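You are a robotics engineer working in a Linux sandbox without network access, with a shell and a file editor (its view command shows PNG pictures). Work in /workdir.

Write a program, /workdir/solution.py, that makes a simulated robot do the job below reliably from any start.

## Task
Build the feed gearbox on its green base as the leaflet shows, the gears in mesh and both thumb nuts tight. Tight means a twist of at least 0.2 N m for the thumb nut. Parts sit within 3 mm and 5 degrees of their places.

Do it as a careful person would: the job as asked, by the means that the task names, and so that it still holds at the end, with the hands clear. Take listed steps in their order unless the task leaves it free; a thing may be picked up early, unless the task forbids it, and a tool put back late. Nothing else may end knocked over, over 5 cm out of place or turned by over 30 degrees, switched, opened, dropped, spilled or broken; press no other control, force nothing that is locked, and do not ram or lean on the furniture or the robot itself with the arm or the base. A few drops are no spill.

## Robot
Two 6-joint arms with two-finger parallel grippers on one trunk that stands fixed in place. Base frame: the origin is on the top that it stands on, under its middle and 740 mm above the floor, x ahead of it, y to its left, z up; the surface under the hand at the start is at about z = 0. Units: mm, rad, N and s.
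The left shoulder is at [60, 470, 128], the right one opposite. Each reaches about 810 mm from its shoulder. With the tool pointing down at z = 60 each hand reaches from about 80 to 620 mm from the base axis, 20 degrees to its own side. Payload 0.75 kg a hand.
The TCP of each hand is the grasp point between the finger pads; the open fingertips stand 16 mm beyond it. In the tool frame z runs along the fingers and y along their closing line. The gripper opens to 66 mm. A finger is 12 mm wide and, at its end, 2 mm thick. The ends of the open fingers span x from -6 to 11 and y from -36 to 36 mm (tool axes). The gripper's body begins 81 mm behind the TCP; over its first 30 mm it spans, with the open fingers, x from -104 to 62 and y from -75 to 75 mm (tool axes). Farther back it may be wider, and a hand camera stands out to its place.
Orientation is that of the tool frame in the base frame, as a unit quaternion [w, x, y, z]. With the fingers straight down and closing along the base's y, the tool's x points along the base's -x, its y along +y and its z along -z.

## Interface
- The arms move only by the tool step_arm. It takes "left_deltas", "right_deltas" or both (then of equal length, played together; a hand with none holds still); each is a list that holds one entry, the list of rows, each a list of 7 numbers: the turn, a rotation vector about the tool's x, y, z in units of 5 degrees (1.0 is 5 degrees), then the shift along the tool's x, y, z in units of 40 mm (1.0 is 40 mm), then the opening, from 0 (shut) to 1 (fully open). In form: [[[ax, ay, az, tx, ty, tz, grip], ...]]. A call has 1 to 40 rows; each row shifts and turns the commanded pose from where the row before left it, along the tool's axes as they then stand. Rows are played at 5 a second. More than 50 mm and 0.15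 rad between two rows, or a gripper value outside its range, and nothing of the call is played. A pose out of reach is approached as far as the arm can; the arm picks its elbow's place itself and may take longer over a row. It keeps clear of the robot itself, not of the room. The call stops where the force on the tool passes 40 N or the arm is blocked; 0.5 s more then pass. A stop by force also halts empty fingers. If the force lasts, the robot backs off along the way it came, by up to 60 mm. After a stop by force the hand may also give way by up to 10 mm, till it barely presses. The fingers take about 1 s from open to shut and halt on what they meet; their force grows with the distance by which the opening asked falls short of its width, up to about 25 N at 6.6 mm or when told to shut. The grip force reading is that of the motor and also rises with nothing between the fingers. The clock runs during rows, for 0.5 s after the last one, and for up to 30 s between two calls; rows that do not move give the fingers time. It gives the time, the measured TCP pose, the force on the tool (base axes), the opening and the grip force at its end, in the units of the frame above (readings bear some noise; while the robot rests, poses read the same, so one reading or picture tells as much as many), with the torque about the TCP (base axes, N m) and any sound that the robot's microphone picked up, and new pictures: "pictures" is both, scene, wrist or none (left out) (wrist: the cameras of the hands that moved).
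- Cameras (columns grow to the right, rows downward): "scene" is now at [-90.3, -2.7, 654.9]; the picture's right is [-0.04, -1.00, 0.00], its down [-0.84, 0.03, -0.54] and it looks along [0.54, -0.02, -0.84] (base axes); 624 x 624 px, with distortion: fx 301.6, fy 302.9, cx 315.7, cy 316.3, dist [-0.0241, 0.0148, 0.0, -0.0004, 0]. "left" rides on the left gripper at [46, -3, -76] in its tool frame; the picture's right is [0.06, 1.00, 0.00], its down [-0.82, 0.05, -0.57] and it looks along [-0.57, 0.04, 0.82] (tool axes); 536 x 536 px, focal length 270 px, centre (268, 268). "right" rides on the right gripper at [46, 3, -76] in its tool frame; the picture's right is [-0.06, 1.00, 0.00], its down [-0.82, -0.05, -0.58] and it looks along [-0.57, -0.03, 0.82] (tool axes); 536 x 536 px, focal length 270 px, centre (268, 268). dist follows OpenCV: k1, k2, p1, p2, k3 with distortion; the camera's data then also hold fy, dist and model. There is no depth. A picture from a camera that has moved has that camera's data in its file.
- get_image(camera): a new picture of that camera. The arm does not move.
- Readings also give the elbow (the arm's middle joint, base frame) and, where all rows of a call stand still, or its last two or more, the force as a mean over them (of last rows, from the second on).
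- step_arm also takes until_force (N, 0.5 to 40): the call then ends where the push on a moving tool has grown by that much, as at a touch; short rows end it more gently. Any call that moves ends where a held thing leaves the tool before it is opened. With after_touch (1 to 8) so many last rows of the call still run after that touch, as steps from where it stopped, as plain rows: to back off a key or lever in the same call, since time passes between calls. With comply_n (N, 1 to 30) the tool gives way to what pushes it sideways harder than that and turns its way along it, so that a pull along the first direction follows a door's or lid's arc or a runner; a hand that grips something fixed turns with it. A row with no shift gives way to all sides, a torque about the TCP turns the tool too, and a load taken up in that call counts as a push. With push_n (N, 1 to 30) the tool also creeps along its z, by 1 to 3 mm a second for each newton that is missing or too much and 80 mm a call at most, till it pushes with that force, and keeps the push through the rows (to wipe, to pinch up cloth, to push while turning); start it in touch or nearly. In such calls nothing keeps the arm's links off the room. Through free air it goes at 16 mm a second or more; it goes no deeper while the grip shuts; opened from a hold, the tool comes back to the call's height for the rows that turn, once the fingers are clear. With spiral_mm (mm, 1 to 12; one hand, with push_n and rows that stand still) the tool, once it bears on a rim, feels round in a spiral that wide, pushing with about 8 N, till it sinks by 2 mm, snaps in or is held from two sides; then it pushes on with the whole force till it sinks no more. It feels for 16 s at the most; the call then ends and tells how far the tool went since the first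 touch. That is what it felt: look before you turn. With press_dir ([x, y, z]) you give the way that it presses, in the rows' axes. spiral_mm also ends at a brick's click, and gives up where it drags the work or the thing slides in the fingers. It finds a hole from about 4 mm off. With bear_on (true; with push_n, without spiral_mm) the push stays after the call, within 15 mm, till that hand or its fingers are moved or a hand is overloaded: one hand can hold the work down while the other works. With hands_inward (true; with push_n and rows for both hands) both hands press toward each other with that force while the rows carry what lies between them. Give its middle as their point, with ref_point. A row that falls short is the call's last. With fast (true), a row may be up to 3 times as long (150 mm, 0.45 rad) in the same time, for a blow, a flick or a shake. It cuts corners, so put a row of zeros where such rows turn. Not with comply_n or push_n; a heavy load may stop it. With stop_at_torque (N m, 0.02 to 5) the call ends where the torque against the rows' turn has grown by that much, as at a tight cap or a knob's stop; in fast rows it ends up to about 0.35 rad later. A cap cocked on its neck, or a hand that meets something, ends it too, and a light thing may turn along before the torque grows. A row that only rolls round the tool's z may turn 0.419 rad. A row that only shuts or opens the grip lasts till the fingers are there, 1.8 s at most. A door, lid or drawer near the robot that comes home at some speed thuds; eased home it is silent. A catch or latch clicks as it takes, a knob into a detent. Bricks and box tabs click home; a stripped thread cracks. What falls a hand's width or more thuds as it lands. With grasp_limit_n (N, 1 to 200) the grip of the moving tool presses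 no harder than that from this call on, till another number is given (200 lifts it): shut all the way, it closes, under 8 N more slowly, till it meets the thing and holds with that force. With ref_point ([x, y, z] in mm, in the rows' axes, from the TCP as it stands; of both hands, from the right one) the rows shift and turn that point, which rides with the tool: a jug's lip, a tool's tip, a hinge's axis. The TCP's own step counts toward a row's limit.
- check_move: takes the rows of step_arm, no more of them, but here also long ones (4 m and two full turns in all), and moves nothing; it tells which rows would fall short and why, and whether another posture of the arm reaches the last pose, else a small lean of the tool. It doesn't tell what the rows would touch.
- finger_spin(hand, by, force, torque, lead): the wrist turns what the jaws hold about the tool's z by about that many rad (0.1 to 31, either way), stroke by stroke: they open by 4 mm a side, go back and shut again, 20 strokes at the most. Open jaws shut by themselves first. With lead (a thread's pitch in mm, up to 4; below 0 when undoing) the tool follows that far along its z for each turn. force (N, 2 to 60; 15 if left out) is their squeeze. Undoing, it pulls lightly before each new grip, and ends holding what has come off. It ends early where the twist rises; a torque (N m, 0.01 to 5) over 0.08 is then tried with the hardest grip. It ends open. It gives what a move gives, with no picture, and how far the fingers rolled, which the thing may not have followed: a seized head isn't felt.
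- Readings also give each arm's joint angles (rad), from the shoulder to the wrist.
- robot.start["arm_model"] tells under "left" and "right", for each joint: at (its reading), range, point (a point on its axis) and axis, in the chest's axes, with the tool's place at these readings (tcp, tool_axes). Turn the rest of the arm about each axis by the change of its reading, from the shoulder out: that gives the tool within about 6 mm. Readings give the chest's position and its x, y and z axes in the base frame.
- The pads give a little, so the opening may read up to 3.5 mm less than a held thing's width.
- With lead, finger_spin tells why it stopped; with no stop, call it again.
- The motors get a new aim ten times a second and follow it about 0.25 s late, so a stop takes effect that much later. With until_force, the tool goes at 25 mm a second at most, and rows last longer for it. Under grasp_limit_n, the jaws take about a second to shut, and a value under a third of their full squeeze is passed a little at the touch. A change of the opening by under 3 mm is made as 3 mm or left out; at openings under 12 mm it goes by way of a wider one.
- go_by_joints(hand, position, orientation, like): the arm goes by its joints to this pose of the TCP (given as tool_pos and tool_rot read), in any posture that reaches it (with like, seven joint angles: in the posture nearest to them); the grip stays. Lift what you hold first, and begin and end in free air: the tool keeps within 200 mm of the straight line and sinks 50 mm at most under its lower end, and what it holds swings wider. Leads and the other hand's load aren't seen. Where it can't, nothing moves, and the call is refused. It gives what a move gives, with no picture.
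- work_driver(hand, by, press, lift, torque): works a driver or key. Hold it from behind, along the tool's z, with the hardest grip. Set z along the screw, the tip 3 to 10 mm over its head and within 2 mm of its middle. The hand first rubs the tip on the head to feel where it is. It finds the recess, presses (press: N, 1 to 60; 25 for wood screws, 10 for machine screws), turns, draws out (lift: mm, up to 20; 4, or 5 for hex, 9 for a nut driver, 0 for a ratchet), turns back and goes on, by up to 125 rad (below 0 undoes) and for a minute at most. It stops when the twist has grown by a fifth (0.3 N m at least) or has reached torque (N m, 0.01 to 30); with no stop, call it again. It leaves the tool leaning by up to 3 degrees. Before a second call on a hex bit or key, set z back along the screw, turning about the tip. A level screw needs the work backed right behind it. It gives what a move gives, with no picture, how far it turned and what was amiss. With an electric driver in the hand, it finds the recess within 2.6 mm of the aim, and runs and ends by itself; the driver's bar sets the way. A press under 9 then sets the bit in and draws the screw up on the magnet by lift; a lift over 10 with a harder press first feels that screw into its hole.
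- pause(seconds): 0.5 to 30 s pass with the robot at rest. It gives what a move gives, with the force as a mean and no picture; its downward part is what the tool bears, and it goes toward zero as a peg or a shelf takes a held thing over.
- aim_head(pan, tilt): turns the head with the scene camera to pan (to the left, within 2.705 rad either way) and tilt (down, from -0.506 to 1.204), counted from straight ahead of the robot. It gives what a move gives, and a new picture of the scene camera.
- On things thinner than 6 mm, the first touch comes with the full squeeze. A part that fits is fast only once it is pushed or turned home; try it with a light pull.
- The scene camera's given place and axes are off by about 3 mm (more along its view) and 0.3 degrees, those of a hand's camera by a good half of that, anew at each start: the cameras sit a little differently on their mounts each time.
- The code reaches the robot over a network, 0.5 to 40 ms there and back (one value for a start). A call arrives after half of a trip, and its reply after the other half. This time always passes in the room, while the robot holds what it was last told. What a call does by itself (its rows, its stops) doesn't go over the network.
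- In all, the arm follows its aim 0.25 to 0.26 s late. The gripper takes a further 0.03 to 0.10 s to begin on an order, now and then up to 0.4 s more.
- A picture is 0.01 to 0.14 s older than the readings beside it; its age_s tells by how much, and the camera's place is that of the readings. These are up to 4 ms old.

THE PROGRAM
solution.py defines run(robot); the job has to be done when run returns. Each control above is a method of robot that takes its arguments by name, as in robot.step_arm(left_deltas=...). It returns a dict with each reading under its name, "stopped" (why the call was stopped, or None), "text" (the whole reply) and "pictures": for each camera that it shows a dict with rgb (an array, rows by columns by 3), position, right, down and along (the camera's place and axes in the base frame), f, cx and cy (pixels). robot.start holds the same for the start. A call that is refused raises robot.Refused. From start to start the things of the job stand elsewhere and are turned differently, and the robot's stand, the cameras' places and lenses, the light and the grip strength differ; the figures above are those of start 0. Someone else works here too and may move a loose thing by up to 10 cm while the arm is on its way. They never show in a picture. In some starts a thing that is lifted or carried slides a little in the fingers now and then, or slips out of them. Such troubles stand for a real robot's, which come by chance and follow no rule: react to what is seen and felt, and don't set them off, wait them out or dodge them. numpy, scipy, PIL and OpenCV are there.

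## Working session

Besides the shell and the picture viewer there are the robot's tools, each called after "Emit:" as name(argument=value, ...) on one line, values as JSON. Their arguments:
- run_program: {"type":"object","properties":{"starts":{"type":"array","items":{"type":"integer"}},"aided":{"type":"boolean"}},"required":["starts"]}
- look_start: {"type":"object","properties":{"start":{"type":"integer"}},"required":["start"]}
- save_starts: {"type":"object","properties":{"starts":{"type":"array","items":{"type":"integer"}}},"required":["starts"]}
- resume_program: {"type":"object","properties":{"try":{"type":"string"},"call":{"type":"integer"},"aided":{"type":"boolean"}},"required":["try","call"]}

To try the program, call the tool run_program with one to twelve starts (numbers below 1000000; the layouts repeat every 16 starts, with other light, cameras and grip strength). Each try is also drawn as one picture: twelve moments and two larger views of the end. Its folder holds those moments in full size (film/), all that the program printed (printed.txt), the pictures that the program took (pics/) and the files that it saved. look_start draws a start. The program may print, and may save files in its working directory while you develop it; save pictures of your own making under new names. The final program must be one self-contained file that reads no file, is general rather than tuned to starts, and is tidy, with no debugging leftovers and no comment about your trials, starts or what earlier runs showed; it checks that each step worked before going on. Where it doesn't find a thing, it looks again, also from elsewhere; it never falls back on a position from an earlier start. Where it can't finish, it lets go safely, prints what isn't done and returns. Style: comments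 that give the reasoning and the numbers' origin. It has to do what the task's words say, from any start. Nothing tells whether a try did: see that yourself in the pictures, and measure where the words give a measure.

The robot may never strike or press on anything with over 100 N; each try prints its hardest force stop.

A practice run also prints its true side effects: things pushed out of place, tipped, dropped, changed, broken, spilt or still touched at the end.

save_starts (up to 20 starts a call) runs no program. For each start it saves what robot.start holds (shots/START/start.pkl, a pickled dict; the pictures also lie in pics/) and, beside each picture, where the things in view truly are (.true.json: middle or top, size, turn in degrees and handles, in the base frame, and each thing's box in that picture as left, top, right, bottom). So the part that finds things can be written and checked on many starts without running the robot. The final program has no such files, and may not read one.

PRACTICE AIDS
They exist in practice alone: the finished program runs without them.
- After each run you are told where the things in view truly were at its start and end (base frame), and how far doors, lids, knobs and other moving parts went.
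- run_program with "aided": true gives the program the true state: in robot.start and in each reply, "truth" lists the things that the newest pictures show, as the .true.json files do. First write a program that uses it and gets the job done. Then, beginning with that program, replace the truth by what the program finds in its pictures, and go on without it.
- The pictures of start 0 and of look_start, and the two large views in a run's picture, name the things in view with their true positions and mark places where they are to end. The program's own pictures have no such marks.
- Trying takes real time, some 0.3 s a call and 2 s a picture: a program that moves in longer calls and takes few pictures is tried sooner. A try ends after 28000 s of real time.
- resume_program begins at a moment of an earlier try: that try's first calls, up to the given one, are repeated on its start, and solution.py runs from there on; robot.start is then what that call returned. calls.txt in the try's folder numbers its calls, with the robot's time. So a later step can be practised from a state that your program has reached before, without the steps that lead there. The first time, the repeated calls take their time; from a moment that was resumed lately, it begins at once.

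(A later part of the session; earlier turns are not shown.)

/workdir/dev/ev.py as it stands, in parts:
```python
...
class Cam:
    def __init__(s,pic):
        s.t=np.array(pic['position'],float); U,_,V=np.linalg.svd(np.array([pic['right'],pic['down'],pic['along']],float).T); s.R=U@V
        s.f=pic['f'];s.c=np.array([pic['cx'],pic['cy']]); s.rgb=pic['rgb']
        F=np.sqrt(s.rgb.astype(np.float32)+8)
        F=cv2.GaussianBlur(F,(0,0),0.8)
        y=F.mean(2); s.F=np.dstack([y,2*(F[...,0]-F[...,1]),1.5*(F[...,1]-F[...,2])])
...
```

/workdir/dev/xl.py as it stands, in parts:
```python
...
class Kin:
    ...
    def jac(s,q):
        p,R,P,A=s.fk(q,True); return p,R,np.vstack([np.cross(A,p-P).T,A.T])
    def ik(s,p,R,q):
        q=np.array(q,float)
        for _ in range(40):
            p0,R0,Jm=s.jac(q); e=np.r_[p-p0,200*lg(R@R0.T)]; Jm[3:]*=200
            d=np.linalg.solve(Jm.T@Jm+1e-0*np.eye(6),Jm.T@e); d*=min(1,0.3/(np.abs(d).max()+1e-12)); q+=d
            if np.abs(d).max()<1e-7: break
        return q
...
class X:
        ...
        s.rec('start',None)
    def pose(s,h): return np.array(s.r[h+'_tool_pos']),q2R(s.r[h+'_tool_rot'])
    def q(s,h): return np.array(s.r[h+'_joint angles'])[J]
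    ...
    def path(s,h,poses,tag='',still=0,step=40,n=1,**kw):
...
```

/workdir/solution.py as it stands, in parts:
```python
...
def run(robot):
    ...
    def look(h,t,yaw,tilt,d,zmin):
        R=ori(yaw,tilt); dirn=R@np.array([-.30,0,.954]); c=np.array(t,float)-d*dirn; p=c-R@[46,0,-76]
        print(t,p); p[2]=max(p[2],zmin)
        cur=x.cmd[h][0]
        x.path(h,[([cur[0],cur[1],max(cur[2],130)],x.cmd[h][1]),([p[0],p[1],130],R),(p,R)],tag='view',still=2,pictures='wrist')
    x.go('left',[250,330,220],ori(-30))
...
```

View /tmp/m.png

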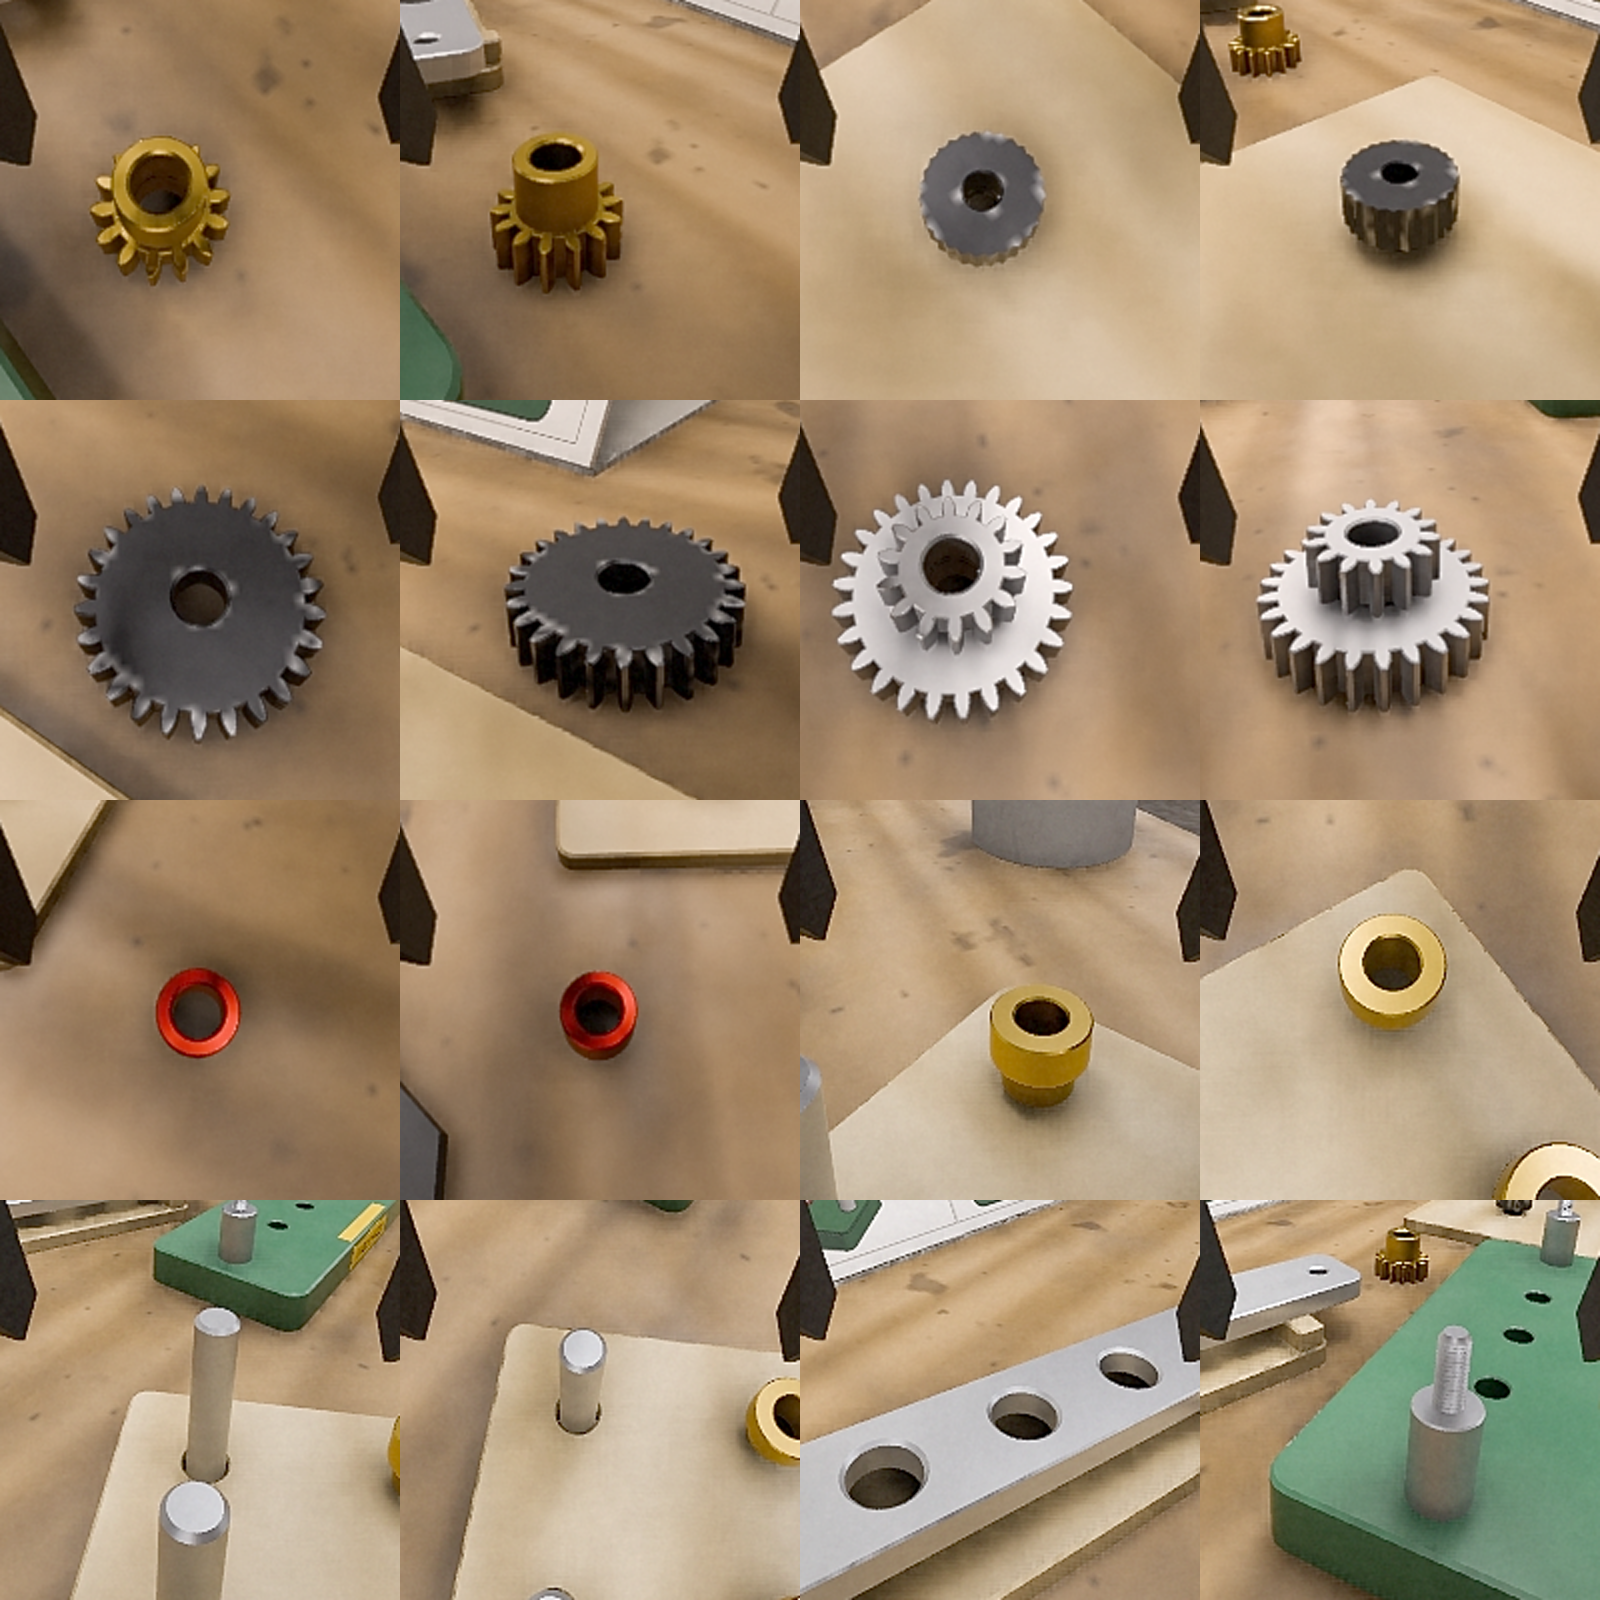

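```bash
mkdir -p /workdir/src; cd /workdir; cat > src/p1_geometry.py <<'E'
import itertools

import cv2
import numpy as np
from scipy import ndimage
from scipy.spatial.transform import Rotation

# ======================================================================================
# Poses: 4 x 4 matrices in mm. A small change is six numbers: shift, then rotation vector.
# ======================================================================================

DEG = np.pi / 180
UP = np.array([0.0, 0.0, 1.0])


def turn(vector):
    return cv2.Rodrigues(np.asarray(vector, float))[0]


def turn_vector(matrix):
    return Rotation.from_matrix(matrix).as_rotvec()


def pose(position=(0, 0, 0), axes=None):
    result = np.eye(4)
    result[:3, 3] = position
    if axes is not None:
        result[:3, :3] = axes
    return result


def upright(position, yaw=0.0):
    return pose(position, turn([0, 0, yaw]))


def inverse(frame):
    return pose(-frame[:3, :3].T @ frame[:3, 3], frame[:3, :3].T)


def carry(frame, points):
    return np.asarray(points, float) @ frame[:3, :3].T + frame[:3, 3]


def shifted(frame, shift):
    return pose(frame[:3, 3] + shift, frame[:3, :3])


def changed(frame, change, pivot=None):
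    """The frame after a small change, which turns it about the pivot (its origin if none)."""
    pivot = frame[:3, 3] if pivot is None else pivot
    spin = turn(change[3:])
    return pose(pivot + spin @ (frame[:3, 3] - pivot) + change[:3], spin @ frame[:3, :3])


def change_between(start, end, pivot=None):
    pivot = start[:3, 3] if pivot is None else pivot
    spin = end[:3, :3] @ start[:3, :3].T
    return np.r_[end[:3, 3] - pivot - spin @ (start[:3, 3] - pivot), turn_vector(spin)]


def square_axes(matrix):
    """The rotation nearest to a matrix whose entries were rounded."""
    left, _, right = np.linalg.svd(np.asarray(matrix, float))
    return left @ right


def unit(vector):
    return vector / np.maximum(np.linalg.norm(vector, axis=-1, keepdims=True), 1e-9)


def swing(start, end):
    """The shortest rotation that takes one direction to another."""
    axis = np.cross(unit(start), unit(end))
    return turn(unit(axis) * np.arctan2(np.linalg.norm(axis), unit(start) @ unit(end)))


def yaw_of(frame):
    return np.arctan2(frame[1, 0], frame[0, 0])


def lean_of(frame):
    return np.arccos(np.clip(frame[2, 2], -1, 1))


def wrap(angle, period=2 * np.pi):
    return (angle + period / 2) % period - period / 2


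def heading(angle):
    return np.array([np.cos(angle), np.sin(angle), 0.0])


def hand_axes(yaw, tilt=0.0):
    """Fingers down, the hand camera looking along the yaw, the fingertips tilted that way."""
    return turn([0, 0, yaw]) @ turn([0, -tilt, 0]) @ np.diag([-1.0, 1.0, -1.0])


def spread(shift, angle, axes=None):
    """Covariance of a small change from its standard deviations (mm, degrees) along axes."""
    sigma = np.r_[np.broadcast_to(shift, 3), np.broadcast_to(angle, 3) * DEG]
    both = np.kron(np.eye(2), np.eye(3) if axes is None else axes)
    return both @ np.diag(sigma ** 2) @ both.T


# ======================================================================================
# Shapes: the edges that a camera sees of a thing, and the solids that hide or obstruct.
# Each stands on z = 0 of its own frame. Sizes were measured in hand-camera pictures.
# ======================================================================================

class Shape:
    def __init__(self, teeth=0):
        self.points = np.zeros((0, 3))
        self.tangents = np.zeros((0, 3))
        self.barrels = []   # x, y, radius, bottom, top: their outline depends on the view
        self.rounds = []    # x, y, core radius, outer radius, bottom, top
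        self.boxes = []     # x, y, half length in x, in y, bottom, top
        self.teeth = teeth

    def edge(self, points, tangents):
        self.points = np.vstack([self.points, points])
        self.tangents = np.vstack([self.tangents, unit(np.asarray(tangents, float))])
        return self

    def line(self, start, end, step=4.0):
        start, end = np.array(start, float), np.array(end, float)
        count = max(1, round(np.linalg.norm(end - start) / step))
        along = (np.arange(count)[:, None] + 0.5) / count
        return self.edge(start + along * (end - start), np.tile(end - start, (count, 1)))

    def ring(self, radius, z, x=0.0, y=0.0, first=0.0, sweep=2 * np.pi, step=1.6):
        count = max(3, round(radius * sweep / step))
        angle = first + (np.arange(count) + 0.5) * sweep / count
        cos, sin = np.cos(angle), np.sin(angle)
        return self.edge(np.c_[x + radius * cos, y + radius * sin, np.full(count, z)],
                         np.c_[-sin, cos, np.zeros(count)])

    def barrel(self, radius, bottom, top, x=0.0, y=0.0):
        self.barrels.append((x, y, radius, bottom, top))
        self.rounds.append((x, y, radius, radius, bottom, top))
        return self

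    def cylinder(self, radius, bottom, top, x=0.0, y=0.0):
        return self.barrel(radius, bottom, top, x, y).ring(radius, top, x, y).ring(radius, bottom, x, y)

    def outline(self, half_x, half_y, corner, z, step=4.0):
        """A rectangle with round corners."""
        x, y = half_x - corner, half_y - corner
        for k, (side_x, side_y) in enumerate([(1, 1), (-1, 1), (-1, -1), (1, -1)]):
            self.ring(corner, z, side_x * x, side_y * y, k * np.pi / 2, np.pi / 2, 3.0)
        for side in (-1, 1):
            self.line([side * half_x, -y, z], [side * half_x, y, z], step)
            self.line([-x, side * half_y, z], [x, side * half_y, z], step)
        return self

    def box(self, half_x, half_y, bottom, top, x=0.0, y=0.0):
        self.boxes.append((x, y, half_x, half_y, bottom, top))
        return self

    def wheel(self, teeth, bottom, top, profile=None):
        """A spur wheel of module 2 (pitch radius = teeth, in mm) with a tooth on +x."""
        root, thick, middle, thin, tip = profile or TOOTH
        flank = np.array([[teeth + root, thick, top], [teeth, middle, top], [teeth + tip, thin, top]])
        for k in range(teeth):
            spin = turn([0, 0, 2 * np.pi * k / teeth]).T
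            for side in (1, -1):
                corners = flank * [1, side, 1] @ spin
                self.edge((corners[1:] + corners[:-1]) / 2, corners[1:] - corners[:-1])
            self.ring(teeth + root, top, first=2 * np.pi * (k + 0.35) / teeth,
                      sweep=0.6 * np.pi / teeth)
            self.points, self.tangents = self.points[:-1], self.tangents[:-1]
        self.rounds.append((0, 0, teeth + root, teeth + 2, bottom, top))
        return self

    def edges(self, eye):
        """Points and tangents of all edges, for a camera at this place in the shape's frame."""
        points, tangents = [self.points], [self.tangents]
        for x, y, radius, bottom, top in self.barrels:
            distance = np.hypot(eye[0] - x, eye[1] - y)
            if distance < 1.3 * radius:
                continue
            count = max(2, round((top - bottom) * distance / np.linalg.norm(eye - [x, y, top]) / 1.6))
            heights = bottom + (top - bottom) * (np.arange(count)[:, None] + 0.5) / count
            for side in (-1, 1):
                angle = np.arctan2(eye[1] - y, eye[0] - x) + side * np.arccos(radius / distance)
                points.append([x, y, 0] + radius * heading(angle) + heights * UP)
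                tangents.append(np.tile(UP, (count, 1)))
        return np.vstack(points), np.vstack(tangents)

    def hides(self, points, eye, margin):
        """Which points the solids hide from the eye. The margin widens them; a shape that is
        tested against its own edges gets a negative one, and then teeth do not count."""
        ray = eye - points
        ray[np.abs(ray) < 1e-6] = 1e-6
        hidden = np.zeros(len(points), bool)

        def span(axis, low, high):
            ends = (np.array([[low], [high]]) - points[:, axis]) / ray[:, axis]
            return np.maximum(ends.min(0), 0), np.minimum(ends.max(0), 1)

        for x, y, core, outer, bottom, top in self.rounds:
            enter, leave = span(2, bottom + 0.3, top - 0.3)
            offset, flat = points[:, :2] - [x, y], ray[:, :2]
            nearest = np.clip(-(offset * flat).sum(1) / (flat ** 2).sum(1), enter, leave)
            miss = np.linalg.norm(offset + nearest[:, None] * flat, axis=1)
            hidden |= (enter < leave) & (miss < (core if margin < 0 else outer) + margin)
        for x, y, half_x, half_y, bottom, top in self.boxes:
            spans = np.array([span(0, x - half_x - margin, x + half_x + margin),
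                              span(1, y - half_y - margin, y + half_y + margin),
                              span(2, bottom + 0.3, top - 0.3)])
            hidden |= spans[:, 0].max(0) < spans[:, 1].min(0)
        return hidden

    def distance(self, points):
        """Distance from each point to the nearest solid, negative inside."""
        nearest = np.full(len(points), np.inf)
        for solid, is_round in [(s, True) for s in self.rounds] + [(s, False) for s in self.boxes]:
            x, y, first, second, bottom, top = solid
            offset = points[:, :2] - [x, y]
            sideways = (np.linalg.norm(offset, axis=1, keepdims=True) - second if is_round
                        else np.abs(offset) - [first, second])
            beyond = np.c_[sideways, np.abs(points[:, 2] - (bottom + top) / 2) - (top - bottom) / 2]
            nearest = np.minimum(nearest, np.linalg.norm(np.maximum(beyond, 0), axis=1)
                                 + np.minimum(beyond.max(1), 0))
        return nearest


# A tooth: root circle and tip from the pitch circle, half thickness at root, pitch and tip.
TOOTH = (-2.5, 1.6, 1.3, 0.5, 2.0)
E
cat > src/p2_vision.py <<'E'

# ======================================================================================
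# Pictures: a shape is found by sliding its projected edges over the picture, and then
# measured by moving its pose until those edges lie on the picture's.
# ======================================================================================

class View:
    """A picture with the pose of its camera."""

    def __init__(self, picture, camera=None):
        self.rgb = np.asarray(picture["rgb"])[..., :3].astype(np.float32)
        self.size = np.array(self.rgb.shape[1::-1])
        self.focal = np.array([picture["f"], picture.get("fy") or picture["f"]])
        self.centre = np.array([picture["cx"], picture["cy"]]) - 0.5
        self.dist = picture.get("dist")
        self.camera = camera if camera is not None else pose(
            picture["position"], square_axes(np.transpose([picture[k] for k in ("right", "down", "along")])))
        self.blind = np.zeros(self.rgb.shape[:2], bool)
        # The root evens out the contrast of dark and bright parts; the scale undoes exposure.
        level = np.sqrt(self.rgb * (150 / max(np.percentile(self.rgb.max(2), 80), 30)) + 8)
        red, green, blue = cv2.split(cv2.GaussianBlur(level, (0, 0), 0.8))
        self.layers = cv2.merge([(red + green + blue) / 3, 1.5 * (red - green), green - blue])
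        across, down = (cv2.Sobel(self.layers, cv2.CV_32F, k, 1 - k, scale=1 / 8) for k in (1, 0))
        xx, yy, xy = (across ** 2).sum(2), (down ** 2).sum(2), (across * down).sum(2)
        # Gradients under `faint` are grain and wood figure. Above it only their direction
        # counts, stored as cosine and sine of twice the angle, as the sign is not known.
        self.faint = 0.08 + 1.5 * np.sqrt(np.percentile(xx + yy, 40))
        self.directions = cv2.merge([xx - yy, 2 * xy]) / (xx + yy + self.faint ** 2)[..., None]

    def project(self, points):
        local = carry(inverse(self.camera), points)
        flat = local[..., :2] / np.maximum(local[..., 2:], 1.0)
        if self.dist is not None:
            k1, k2, p1, p2, k3 = self.dist
            x, y = flat[..., 0], flat[..., 1]
            r2 = np.minimum(x * x + y * y, 4.0)
            radial = 1 + r2 * (k1 + r2 * (k2 + r2 * k3))
            flat = np.stack([x * radial + 2 * p1 * x * y + p2 * (r2 + 2 * x * x),
                             y * radial + 2 * p2 * x * y + p1 * (r2 + 2 * y * y)], -1)
        return flat * self.focal + self.centre

    def on_level(self, pixels, z):
        """Where the rays of these pixels meet the level z."""
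        flat = (np.asarray(pixels, float) - self.centre) / self.focal
        if self.dist is not None:
            flat = cv2.undistortPoints(flat.reshape(-1, 1, 2), np.eye(3),
                                       np.array(self.dist, float)).reshape(flat.shape)
        rays = np.concatenate([flat, np.ones_like(flat[..., :1])], -1) @ self.camera[:3, :3].T
        return self.camera[:3, 3] + rays * (z - self.camera[2, 3]) / np.minimum(rays[..., 2:], -1e-3)

    def shows(self, pixels):
        inside = ((pixels > 4) & (pixels < self.size - 5)).all(-1)
        index = np.clip(np.round(pixels), 0, self.size - 1).astype(int)
        return inside & ~self.blind[index[..., 1], index[..., 0]]

    def sample(self, image, pixels):
        grid = np.asarray(pixels, np.float32).reshape(len(pixels), -1, 2)
        values = cv2.remap(image, grid, None, cv2.INTER_LINEAR, borderMode=cv2.BORDER_REPLICATE)
        return values.reshape(np.shape(pixels)[:-1] + image.shape[2:])

    def visible_edges(self, shape, frame, others=(), masked=True):
        """The shape's edges in sight, in its own frame. `others` are (shape, pose) pairs."""
        eye = self.camera[:3, 3]
        points, tangents = shape.edges(carry(inverse(frame), eye))
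        keep = ~shape.hides(points, carry(inverse(frame), eye), -0.4)
        world = carry(frame, points)
        for other, place in others:
            keep &= ~other.hides(carry(inverse(place), world), carry(inverse(place), eye), 1.0)
        if masked:
            keep &= self.shows(self.project(world))
        return points[keep], tangents[keep]

    def normals(self, frame, points, tangents):
        pixels = self.project(carry(frame, points))
        along = unit(self.project(carry(frame, points + 0.1 * tangents)) - pixels)
        return pixels, np.c_[along[:, 1], -along[:, 0]]

    def agreement(self, frame, points, tangents):
        """How well these edges are borne out: 1 where all are sharp, about 0 on clutter."""
        if len(points) < 8:
            return 0.0
        pixels, normals = self.normals(frame, points, tangents)
        return float((self.sample(self.directions, pixels) * doubled(normals)).sum(1).mean())

    def slide(self, shape, frame, reach, others=()):
        """The best level shift of the pose within `reach` mm, as (agreement, pose)."""
        points, tangents = self.visible_edges(shape, frame, others, masked=False)
        if len(points) < 8:
            return 0.0, frame
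        anchor = carry(frame, points.mean(0))
        span = int(np.clip(reach * self.focal[0] / np.linalg.norm(anchor - self.camera[:3, 3]), 1, 70))
        pixels, normals = self.normals(frame, points, tangents)
        field, seen = self.padded_field()
        total, count = np.zeros((2, 2 * span + 1, 2 * span + 1), np.float32)
        inside = ((pixels > -span) & (pixels < self.size + span - 1)).all(1)
        corners = np.round(pixels[inside]).astype(int) + 140 - span
        for (x, y), (cos, sin) in zip(corners, doubled(normals[inside]).astype(np.float32)):
            window = np.s_[y:y + 2 * span + 1, x:x + 2 * span + 1]
            total += cos * field[0][window] + sin * field[1][window]
            count += seen[window]
        # A thing that is mostly out of sight must not win on a few lucky edges.
        total /= np.maximum(count, 0.5 * len(points))
        y, x = np.unravel_index(total.argmax(), total.shape)
        found = self.on_level(self.project(anchor) + [x - span, y - span], anchor[2])
        return float(total[y, x]), shifted(frame, found - anchor)

    def padded_field(self):
        if not hasattr(self, "field"):
            soft = cv2.GaussianBlur(self.directions, (0, 0), 0.8) * ~self.blind[..., None]
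            self.field = ([np.pad(soft[..., k], 140) for k in (0, 1)],
                          np.pad((~self.blind).astype(np.float32), 140))
        return self.field

    def nearest_edges(self, pixels, normals, reach):
        """Offset along each normal to the most likely edge, and how clear that edge is."""
        steps = np.arange(-np.ceil(reach) - 1.5, np.ceil(reach) + 1.6, 0.5)
        values = self.sample(self.layers, pixels[:, None] + steps[:, None] * normals[:, None])
        slope = np.linalg.norm(values[:, 4:] - values[:, :-4], axis=2) / 2
        steps = steps[3:-3]
        before, peak, after = slope[:, :-2], slope[:, 1:-1], slope[:, 2:]
        clear = peak / (peak + 1.5 * self.faint) * ((peak >= before) & (peak > after))
        best = (clear * np.exp(-0.7 * (steps / reach) ** 2)).argmax(1)
        before, peak, after, clear = (a[np.arange(len(best)), best] for a in (before, peak, after, clear))
        fraction = 0.25 * (before - after) / np.minimum(before - 2 * peak + after, -1e-6)
        offsets = steps[best] + np.clip(fraction, -0.25, 0.25)
        aligned = (self.sample(self.directions, pixels + offsets[:, None] * normals) * doubled(normals)).sum(1)
        return offsets, (clear > 0) * np.clip(aligned, 0, 1)

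    def fit(self, shape, start, doubt, others=(), expected=None, pivot=None, reaches=(4, 3, 2, 1.5, 1.5)):
        """Refines a pose. `doubt` is the covariance of the expected pose, about the pivot."""
        expected = start if expected is None else expected
        pivot = expected[:3, 3] if pivot is None else pivot
        stiffness = np.linalg.inv(doubt)
        frame, weight = start, np.zeros((6, 6))
        for reach in reaches:
            points, tangents = self.visible_edges(shape, frame, others)
            if len(points) < 8:
                return Sighting(frame, 0.0, 0, weight)
            pixels, normals = self.normals(frame, points, tangents)
            offsets, trust = self.nearest_edges(pixels, normals, reach)
            world = carry(frame, points)
            slopes = np.stack([((self.project(world + 0.01 * axis) - pixels) * normals).sum(1) / 0.01
                               for axis in np.eye(3)], 1)
            slopes = np.c_[slopes, np.cross(world - pivot, slopes)]
            away, change = change_between(expected, frame, pivot), np.zeros(6)
            for _ in range(3):
                # Neighbouring samples share their errors, so each counts as good to 0.7 px only.
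                weights = trust / (1 + ((offsets - slopes @ change) / (0.3 * reach)) ** 2) / 0.7 ** 2
                weight = slopes.T @ (weights[:, None] * slopes)
                change = np.linalg.solve(weight + stiffness, slopes.T @ (weights * offsets) - stiffness @ away)
            frame = changed(frame, change, pivot)
        return Sighting(frame, self.agreement(frame, points, tangents), len(points), weight)


class Sighting:
    """A measured pose, the agreement of its edges, their number and their information matrix."""

    def __init__(self, frame, score, count, weight):
        self.pose, self.score, self.count, self.weight = frame, score, count, weight


def doubled(normals):
    return np.c_[normals[:, 0] ** 2 - normals[:, 1] ** 2, 2 * normals[:, 0] * normals[:, 1]]
E
cat > dev/lib.py <<'E'
import glob,pickle,json,sys,os,time
for _f in sorted(glob.glob('/workdir/src/p*.py')): exec(compile(open(_f).read(),_f,'exec'))
np.set_printoptions(precision=2,suppress=True,linewidth=170)
def draw(view,items,centre=None,half=100,sc=3,gamma=.7,flip=True):
    im=np.clip((view.rgb[...,::-1]/255.)**gamma*270,0,255).astype(np.uint8)
    im=cv2.resize(im,None,fx=sc,fy=sc,interpolation=cv2.INTER_CUBIC); 
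    cols=[(255,0,255),(0,255,0),(255,255,0),(0,0,255)]
    for k,it in enumerate(items):
        sh,fr=it[:2]; P,T=view.visible_edges(sh,fr,it[2] if len(it)>2 else ())
        for u in (view.project(carry(fr,P))+.5)*sc-.5: cv2.circle(im,(int(round(u[0])),int(round(u[1]))),1,cols[k%4],-1)
    if centre is not None:
        u=np.clip(view.project(np.array(centre,float)),half,view.size-half).astype(int); im=im[(u[1]-half)*sc:(u[1]+half)*sc,(u[0]-half)*sc:(u[0]+half)*sc]
    return im[::-1,::-1].copy() if flip else im
def sheet(ims,cols,out='/tmp/m.png'):
    ims=list(ims)
    while len(ims)%cols: ims.append(ims[0]*0)
    cv2.imwrite(out,np.vstack([np.hstack(ims[i:i+cols]) for i in range(0,len(ims),cols)]))
def label(im,t,y=14): cv2.putText(im,t,(3,y),0,.5,(0,0,0),3); cv2.putText(im,t,(3,y),0,.5,(0,255,255),1); return im
def q2R(q): return Rotation.from_quat([q[1],q[2],q[3],q[0]]).as_matrix()
E
cat > /tmp/g.py <<'E'
exec(open('/workdir/dev/lib.py').read())
# finger edges: fit 3 lines over all start pictures and the gap series
pics=[]
for s in range(16):
    d=pickle.load(open(f'/workdir/shots/{s}/start.pkl','rb'))
    for h in('left','right'): pics.append(((s,h),d,h))
for l in pickle.load(open('/workdir/runs/004_start1/log.pkl','rb')):
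    if l['tag']=='gap' and l['r']['right_finger_gap']>10: pics.append(((1,'right'),l['r'],'right'))
Rc={h:Rotation.from_matrix([q2R(r[h+'_tool_rot']).T@View(r['pictures'][h]).camera[:3,:3] for k,r,hh in pics if hh==h]).mean().as_matrix() for h in('left','right')}
print({h:(turn_vector(Rc[h]),Rc[h].T) for h in Rc})
Vs=[(k,View(r['pictures'][h],pose([46,-3 if h=='left' else 3,-76],Rc[h])),r[h+'_finger_gap']) for k,r,h in pics]
def fing(g,gap):
    sh=Shape()
    for s in(1,-1):
        f=lambda x,y,z:[x,s*(gap/2+y),z]
        sh.line(f(5.5,g[0],g[1]),f(-1,g[0],g[1]),1.)
        sh.line(f(g[2],g[3],12),f(g[4],g[5],-40),2.)
        sh.line(f(g[6],g[7],12),f(g[8],g[9],-25),2.)
    return sh
def fixed(g,gap):
    P=[];T=[]
    for s in(1,-1):
        f=lambda x,y,z:np.array([x,s*(gap/2+y),z])
        for a,b,n in ((f(5.5,g[0],g[1]),f(-1,g[0],g[1]),6),(f(g[2],g[3],12),f(g[4],g[5],-40),22),(f(g[6],g[7],12),f(g[8],g[9],-25),16)):
            P.append(a+((np.arange(n)+.5)/n)[:,None]*(b-a));T.append(np.tile(unit(b-a),(n,1)))
    return np.vstack(P),np.vstack(T)
g=np.array([0,16.5,-3.3,.4,-16.5,5,8.5,4,19,20.])
keys=sorted({k for k,_,_ in Vs}); m={k:np.zeros(3) for k in keys}
for reach in(12,9,7,5,4,3,2,2):
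    M=[]
    for k,v,gap in Vs:
        P,T=fixed(g,gap); px,n=v.normals(pose(m[k]),P,T); o,w=v.nearest_edges(px,n,reach); w*=v.shows(px); M.append((px+o[:,None]*n,n,w))
    def f(z):
        out=[]
        for (k,v,gap),(u,n,w) in zip(Vs,M):
            i=10+3*keys.index(k); out.append(((v.project(fixed(z[:10],gap)[0]+z[i:i+3])-u)*n).sum(1))
        return np.concatenate(out+[z[10:]/1.0*.5])
    z=np.r_[g,np.concatenate([m[k] for k in keys])]; W=np.r_[np.concatenate([x[2] for x in M]),np.ones(len(z)-10)]
    r0=f(z); Jm=np.array([(f(z+1e-4*e)-r0)/1e-4 for e in np.eye(len(z))]).T; d=np.zeros(len(z))
    for it in range(5):
        w=W/(1+((r0+Jm@d)/(.3*reach))**2); w[-(len(z)-10):]=1; d=-np.linalg.solve(Jm.T@(w[:,None]*Jm)+1e-2*np.eye(len(z)),Jm.T@(w*r0))
    z+=d; g=z[:10]; m={k:z[10+3*i:13+3*i] for i,k in enumerate(keys)}
    print(g,np.median(abs(r0)))
for h in('left','right'):
    A=np.array([m[k] for k in keys if k[1]==h]); print(h,A.mean(0),A.std(0),m[(1,h)])
sheet([draw(Vs[i][1],[(fing(g,Vs[i][2]),pose(m[Vs[i][0]]))],sc=1) for i in(0,3,8,34,36,38)],3)
E
python3 /tmp/g.py
```

```text
{'left': (array([-0.49, -0.46,  1.46]), array([[ 0.06,  1.  ,  0.  ],
       [-0.82,  0.05, -0.57],
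       [-0.57,  0.03,  0.82]])), 'right': (array([-0.47, -0.5 ,  1.57]), array([[-0.06,  1.  , -0.  ],
       [-0.82, -0.05, -0.57],
       [-0.57, -0.03,  0.82]]))}
[ -0.37  14.67  -4.25   1.04 -24.27   7.35   9.02   1.63  16.29  21.2 ] 3.4951314205536623
[ -0.02  15.49  -3.04   0.41 -23.95   6.72   9.13   2.43  16.14  20.24] 0.6775977984070841
[ -0.04  15.48  -2.7    0.25 -21.58   5.49   9.12   2.45  16.14  20.31] 0.2403397038578942
[ -0.05  15.43  -2.71   0.26 -21.7    5.56   9.11   2.49  16.16  20.29] 0.17375127226114137
[ -0.06  15.42  -2.71   0.26 -21.74   5.58   9.11   2.5   16.16  20.27] 0.16381381452082905
[ -0.06  15.4   -2.71   0.26 -21.74   5.58   9.1    2.51  16.18  20.2 ] 0.16393084079028197
[ -0.06  15.37  -2.71   0.26 -21.73   5.57   9.09   2.55  16.2   20.12] 0.15897111594677887
[ -0.06  15.37  -2.71   0.26 -21.73   5.58   9.09   2.54  16.19  20.14] 0.15534216165542447
left [ 0.32 -0.33 -0.53] [1.47 0.76 2.48] [-1.89 -0.89  1.9 ]
right [-0.32  0.48  0.53] [0.86 1.32 1.55] [-0.87 -1.66  1.41]
```

View /tmp/m.png

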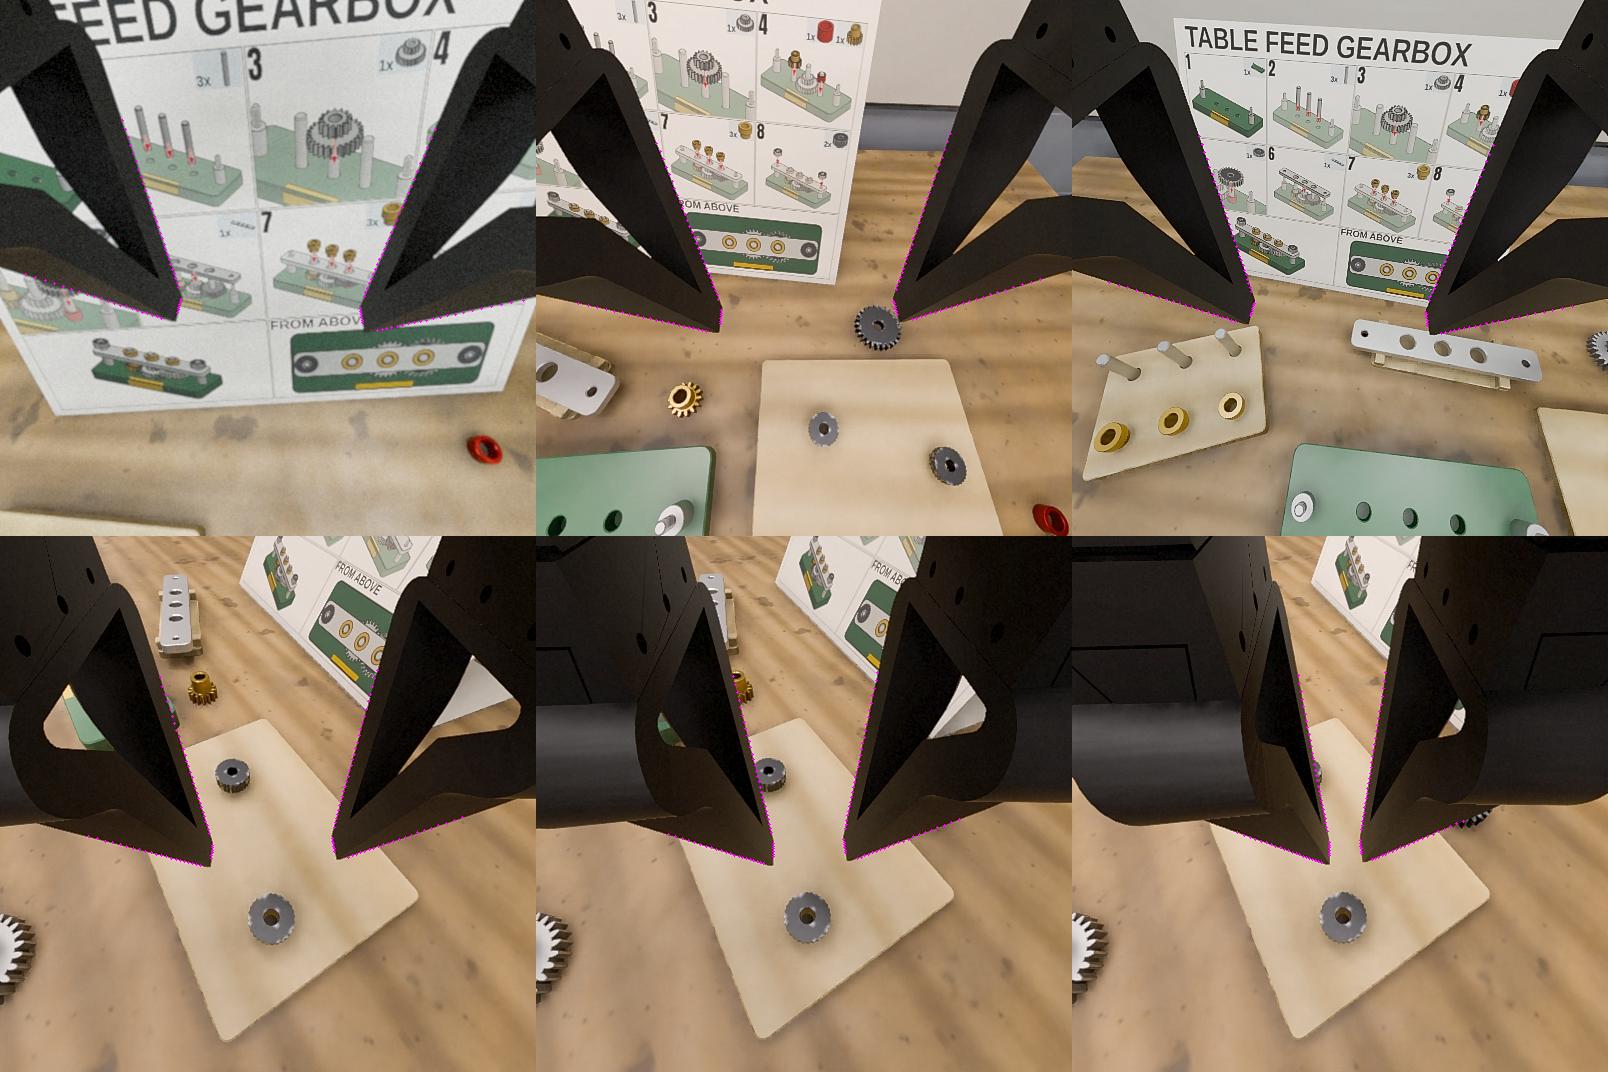

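```bash
cd /workdir; cat > /tmp/h.py <<'E'
import sys,glob; sys.path.insert(0,'/workdir/dev')
from xl import *
for f in sorted(glob.glob('/workdir/runs/00[56]*/log.pkl'))[::2]:
    L=pickle.load(open(f,'rb'));h='right';K=Kin(L[0]['r']['arm_model'][h],np.array([0,0,128.]))
    D=[]
    for l in L:
        if l['h']!=h: continue
        r=l['r'];qj=np.array(r[h+'_joint angles'])[J]; q=K.ik(np.array(r[h+'_tool_pos']),q2R(r[h+'_tool_rot']),qj)
        Jm=K.jac(q)[2]; tau=Jm[:3].T@r[h+'_wrist_force']/1000+Jm[3:].T@r[h+'_wrist_torque']
        D.append((K.ik(*l['cmd'][h],qj)-q,tau))
    D=np.array(D)
    for b in range(3 if '005' in f else 1):
        d=D[31*b:31*b+31] if '005' in f else D
        print(f[-22:-8],' | '.join('k %5.0f r %.2f t %.2f..%.2f'%(-np.polyfit(d[:,0,j],d[:,1,j],1)[0],np.corrcoef(d[:,0,j],d[:,1,j])[0,1],*np.percentile(d[:,1,j],[8,92])) for j in range(6)))
E
python3 /tmp/h.py
```

```text
uns/005_start1 k    18 r -0.37 t -0.28..0.36 | k    10 r -0.13 t -1.24..1.39 | k   118 r -0.49 t -2.93..2.19 | k    12 r -0.30 t -0.14..0.22 | k    89 r -0.31 t -2.62..1.80 | k    10 r -0.79 t -0.08..0.08
uns/005_start1 k    23 r -0.61 t -0.32..0.30 | k    32 r -0.49 t -0.78..1.14 | k   205 r -0.89 t -2.07..1.98 | k     1 r -0.04 t -0.17..0.17 | k    55 r -0.21 t -1.33..1.09 | k     8 r -0.62 t -0.08..0.07
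uns/005_start1 k    22 r -0.69 t -0.25..0.23 | k    10 r -0.17 t -0.46..0.53 | k   152 r -0.88 t -1.62..1.67 | k    25 r -0.40 t -0.29..0.21 | k    41 r -0.25 t -0.89..0.79 | k     4 r -0.48 t -0.08..0.07
uns/005_start4 k    23 r -0.32 t -0.45..0.40 | k    14 r -0.17 t -1.20..1.40 | k   172 r -0.58 t -2.96..3.16 | k    -1 r 0.01 t -0.18..0.19 | k   163 r -0.42 t -2.73..2.41 | k    10 r -0.82 t -0.09..0.09
uns/005_start4 k    42 r -0.63 t -0.45..0.32 | k    24 r -0.33 t -0.65..1.20 | k   159 r -0.89 t -2.04..2.12 | k    10 r -0.23 t -0.22..0.22 | k    12 r -0.05 t -1.29..1.16 | k     8 r -0.72 t -0.09..0.10
uns/005_start4 k    31 r -0.75 t -0.24..0.19 | k     2 r -0.03 t -0.36..0.56 | k   154 r -0.93 t -1.74..1.91 | k    13 r -0.16 t -0.27..0.31 | k    42 r -0.19 t -0.96..0.92 | k     9 r -0.67 t -0.09..0.10
uns/006_start1 k    32 r -0.48 t -0.42..0.26 | k     8 r -0.07 t -1.13..0.85 | k   144 r -0.90 t -1.44..2.31 | k   -34 r 0.21 t -0.21..0.17 | k  -136 r 0.64 t -0.87..1.39 | k    11 r -0.84 t -0.08..0.06
```

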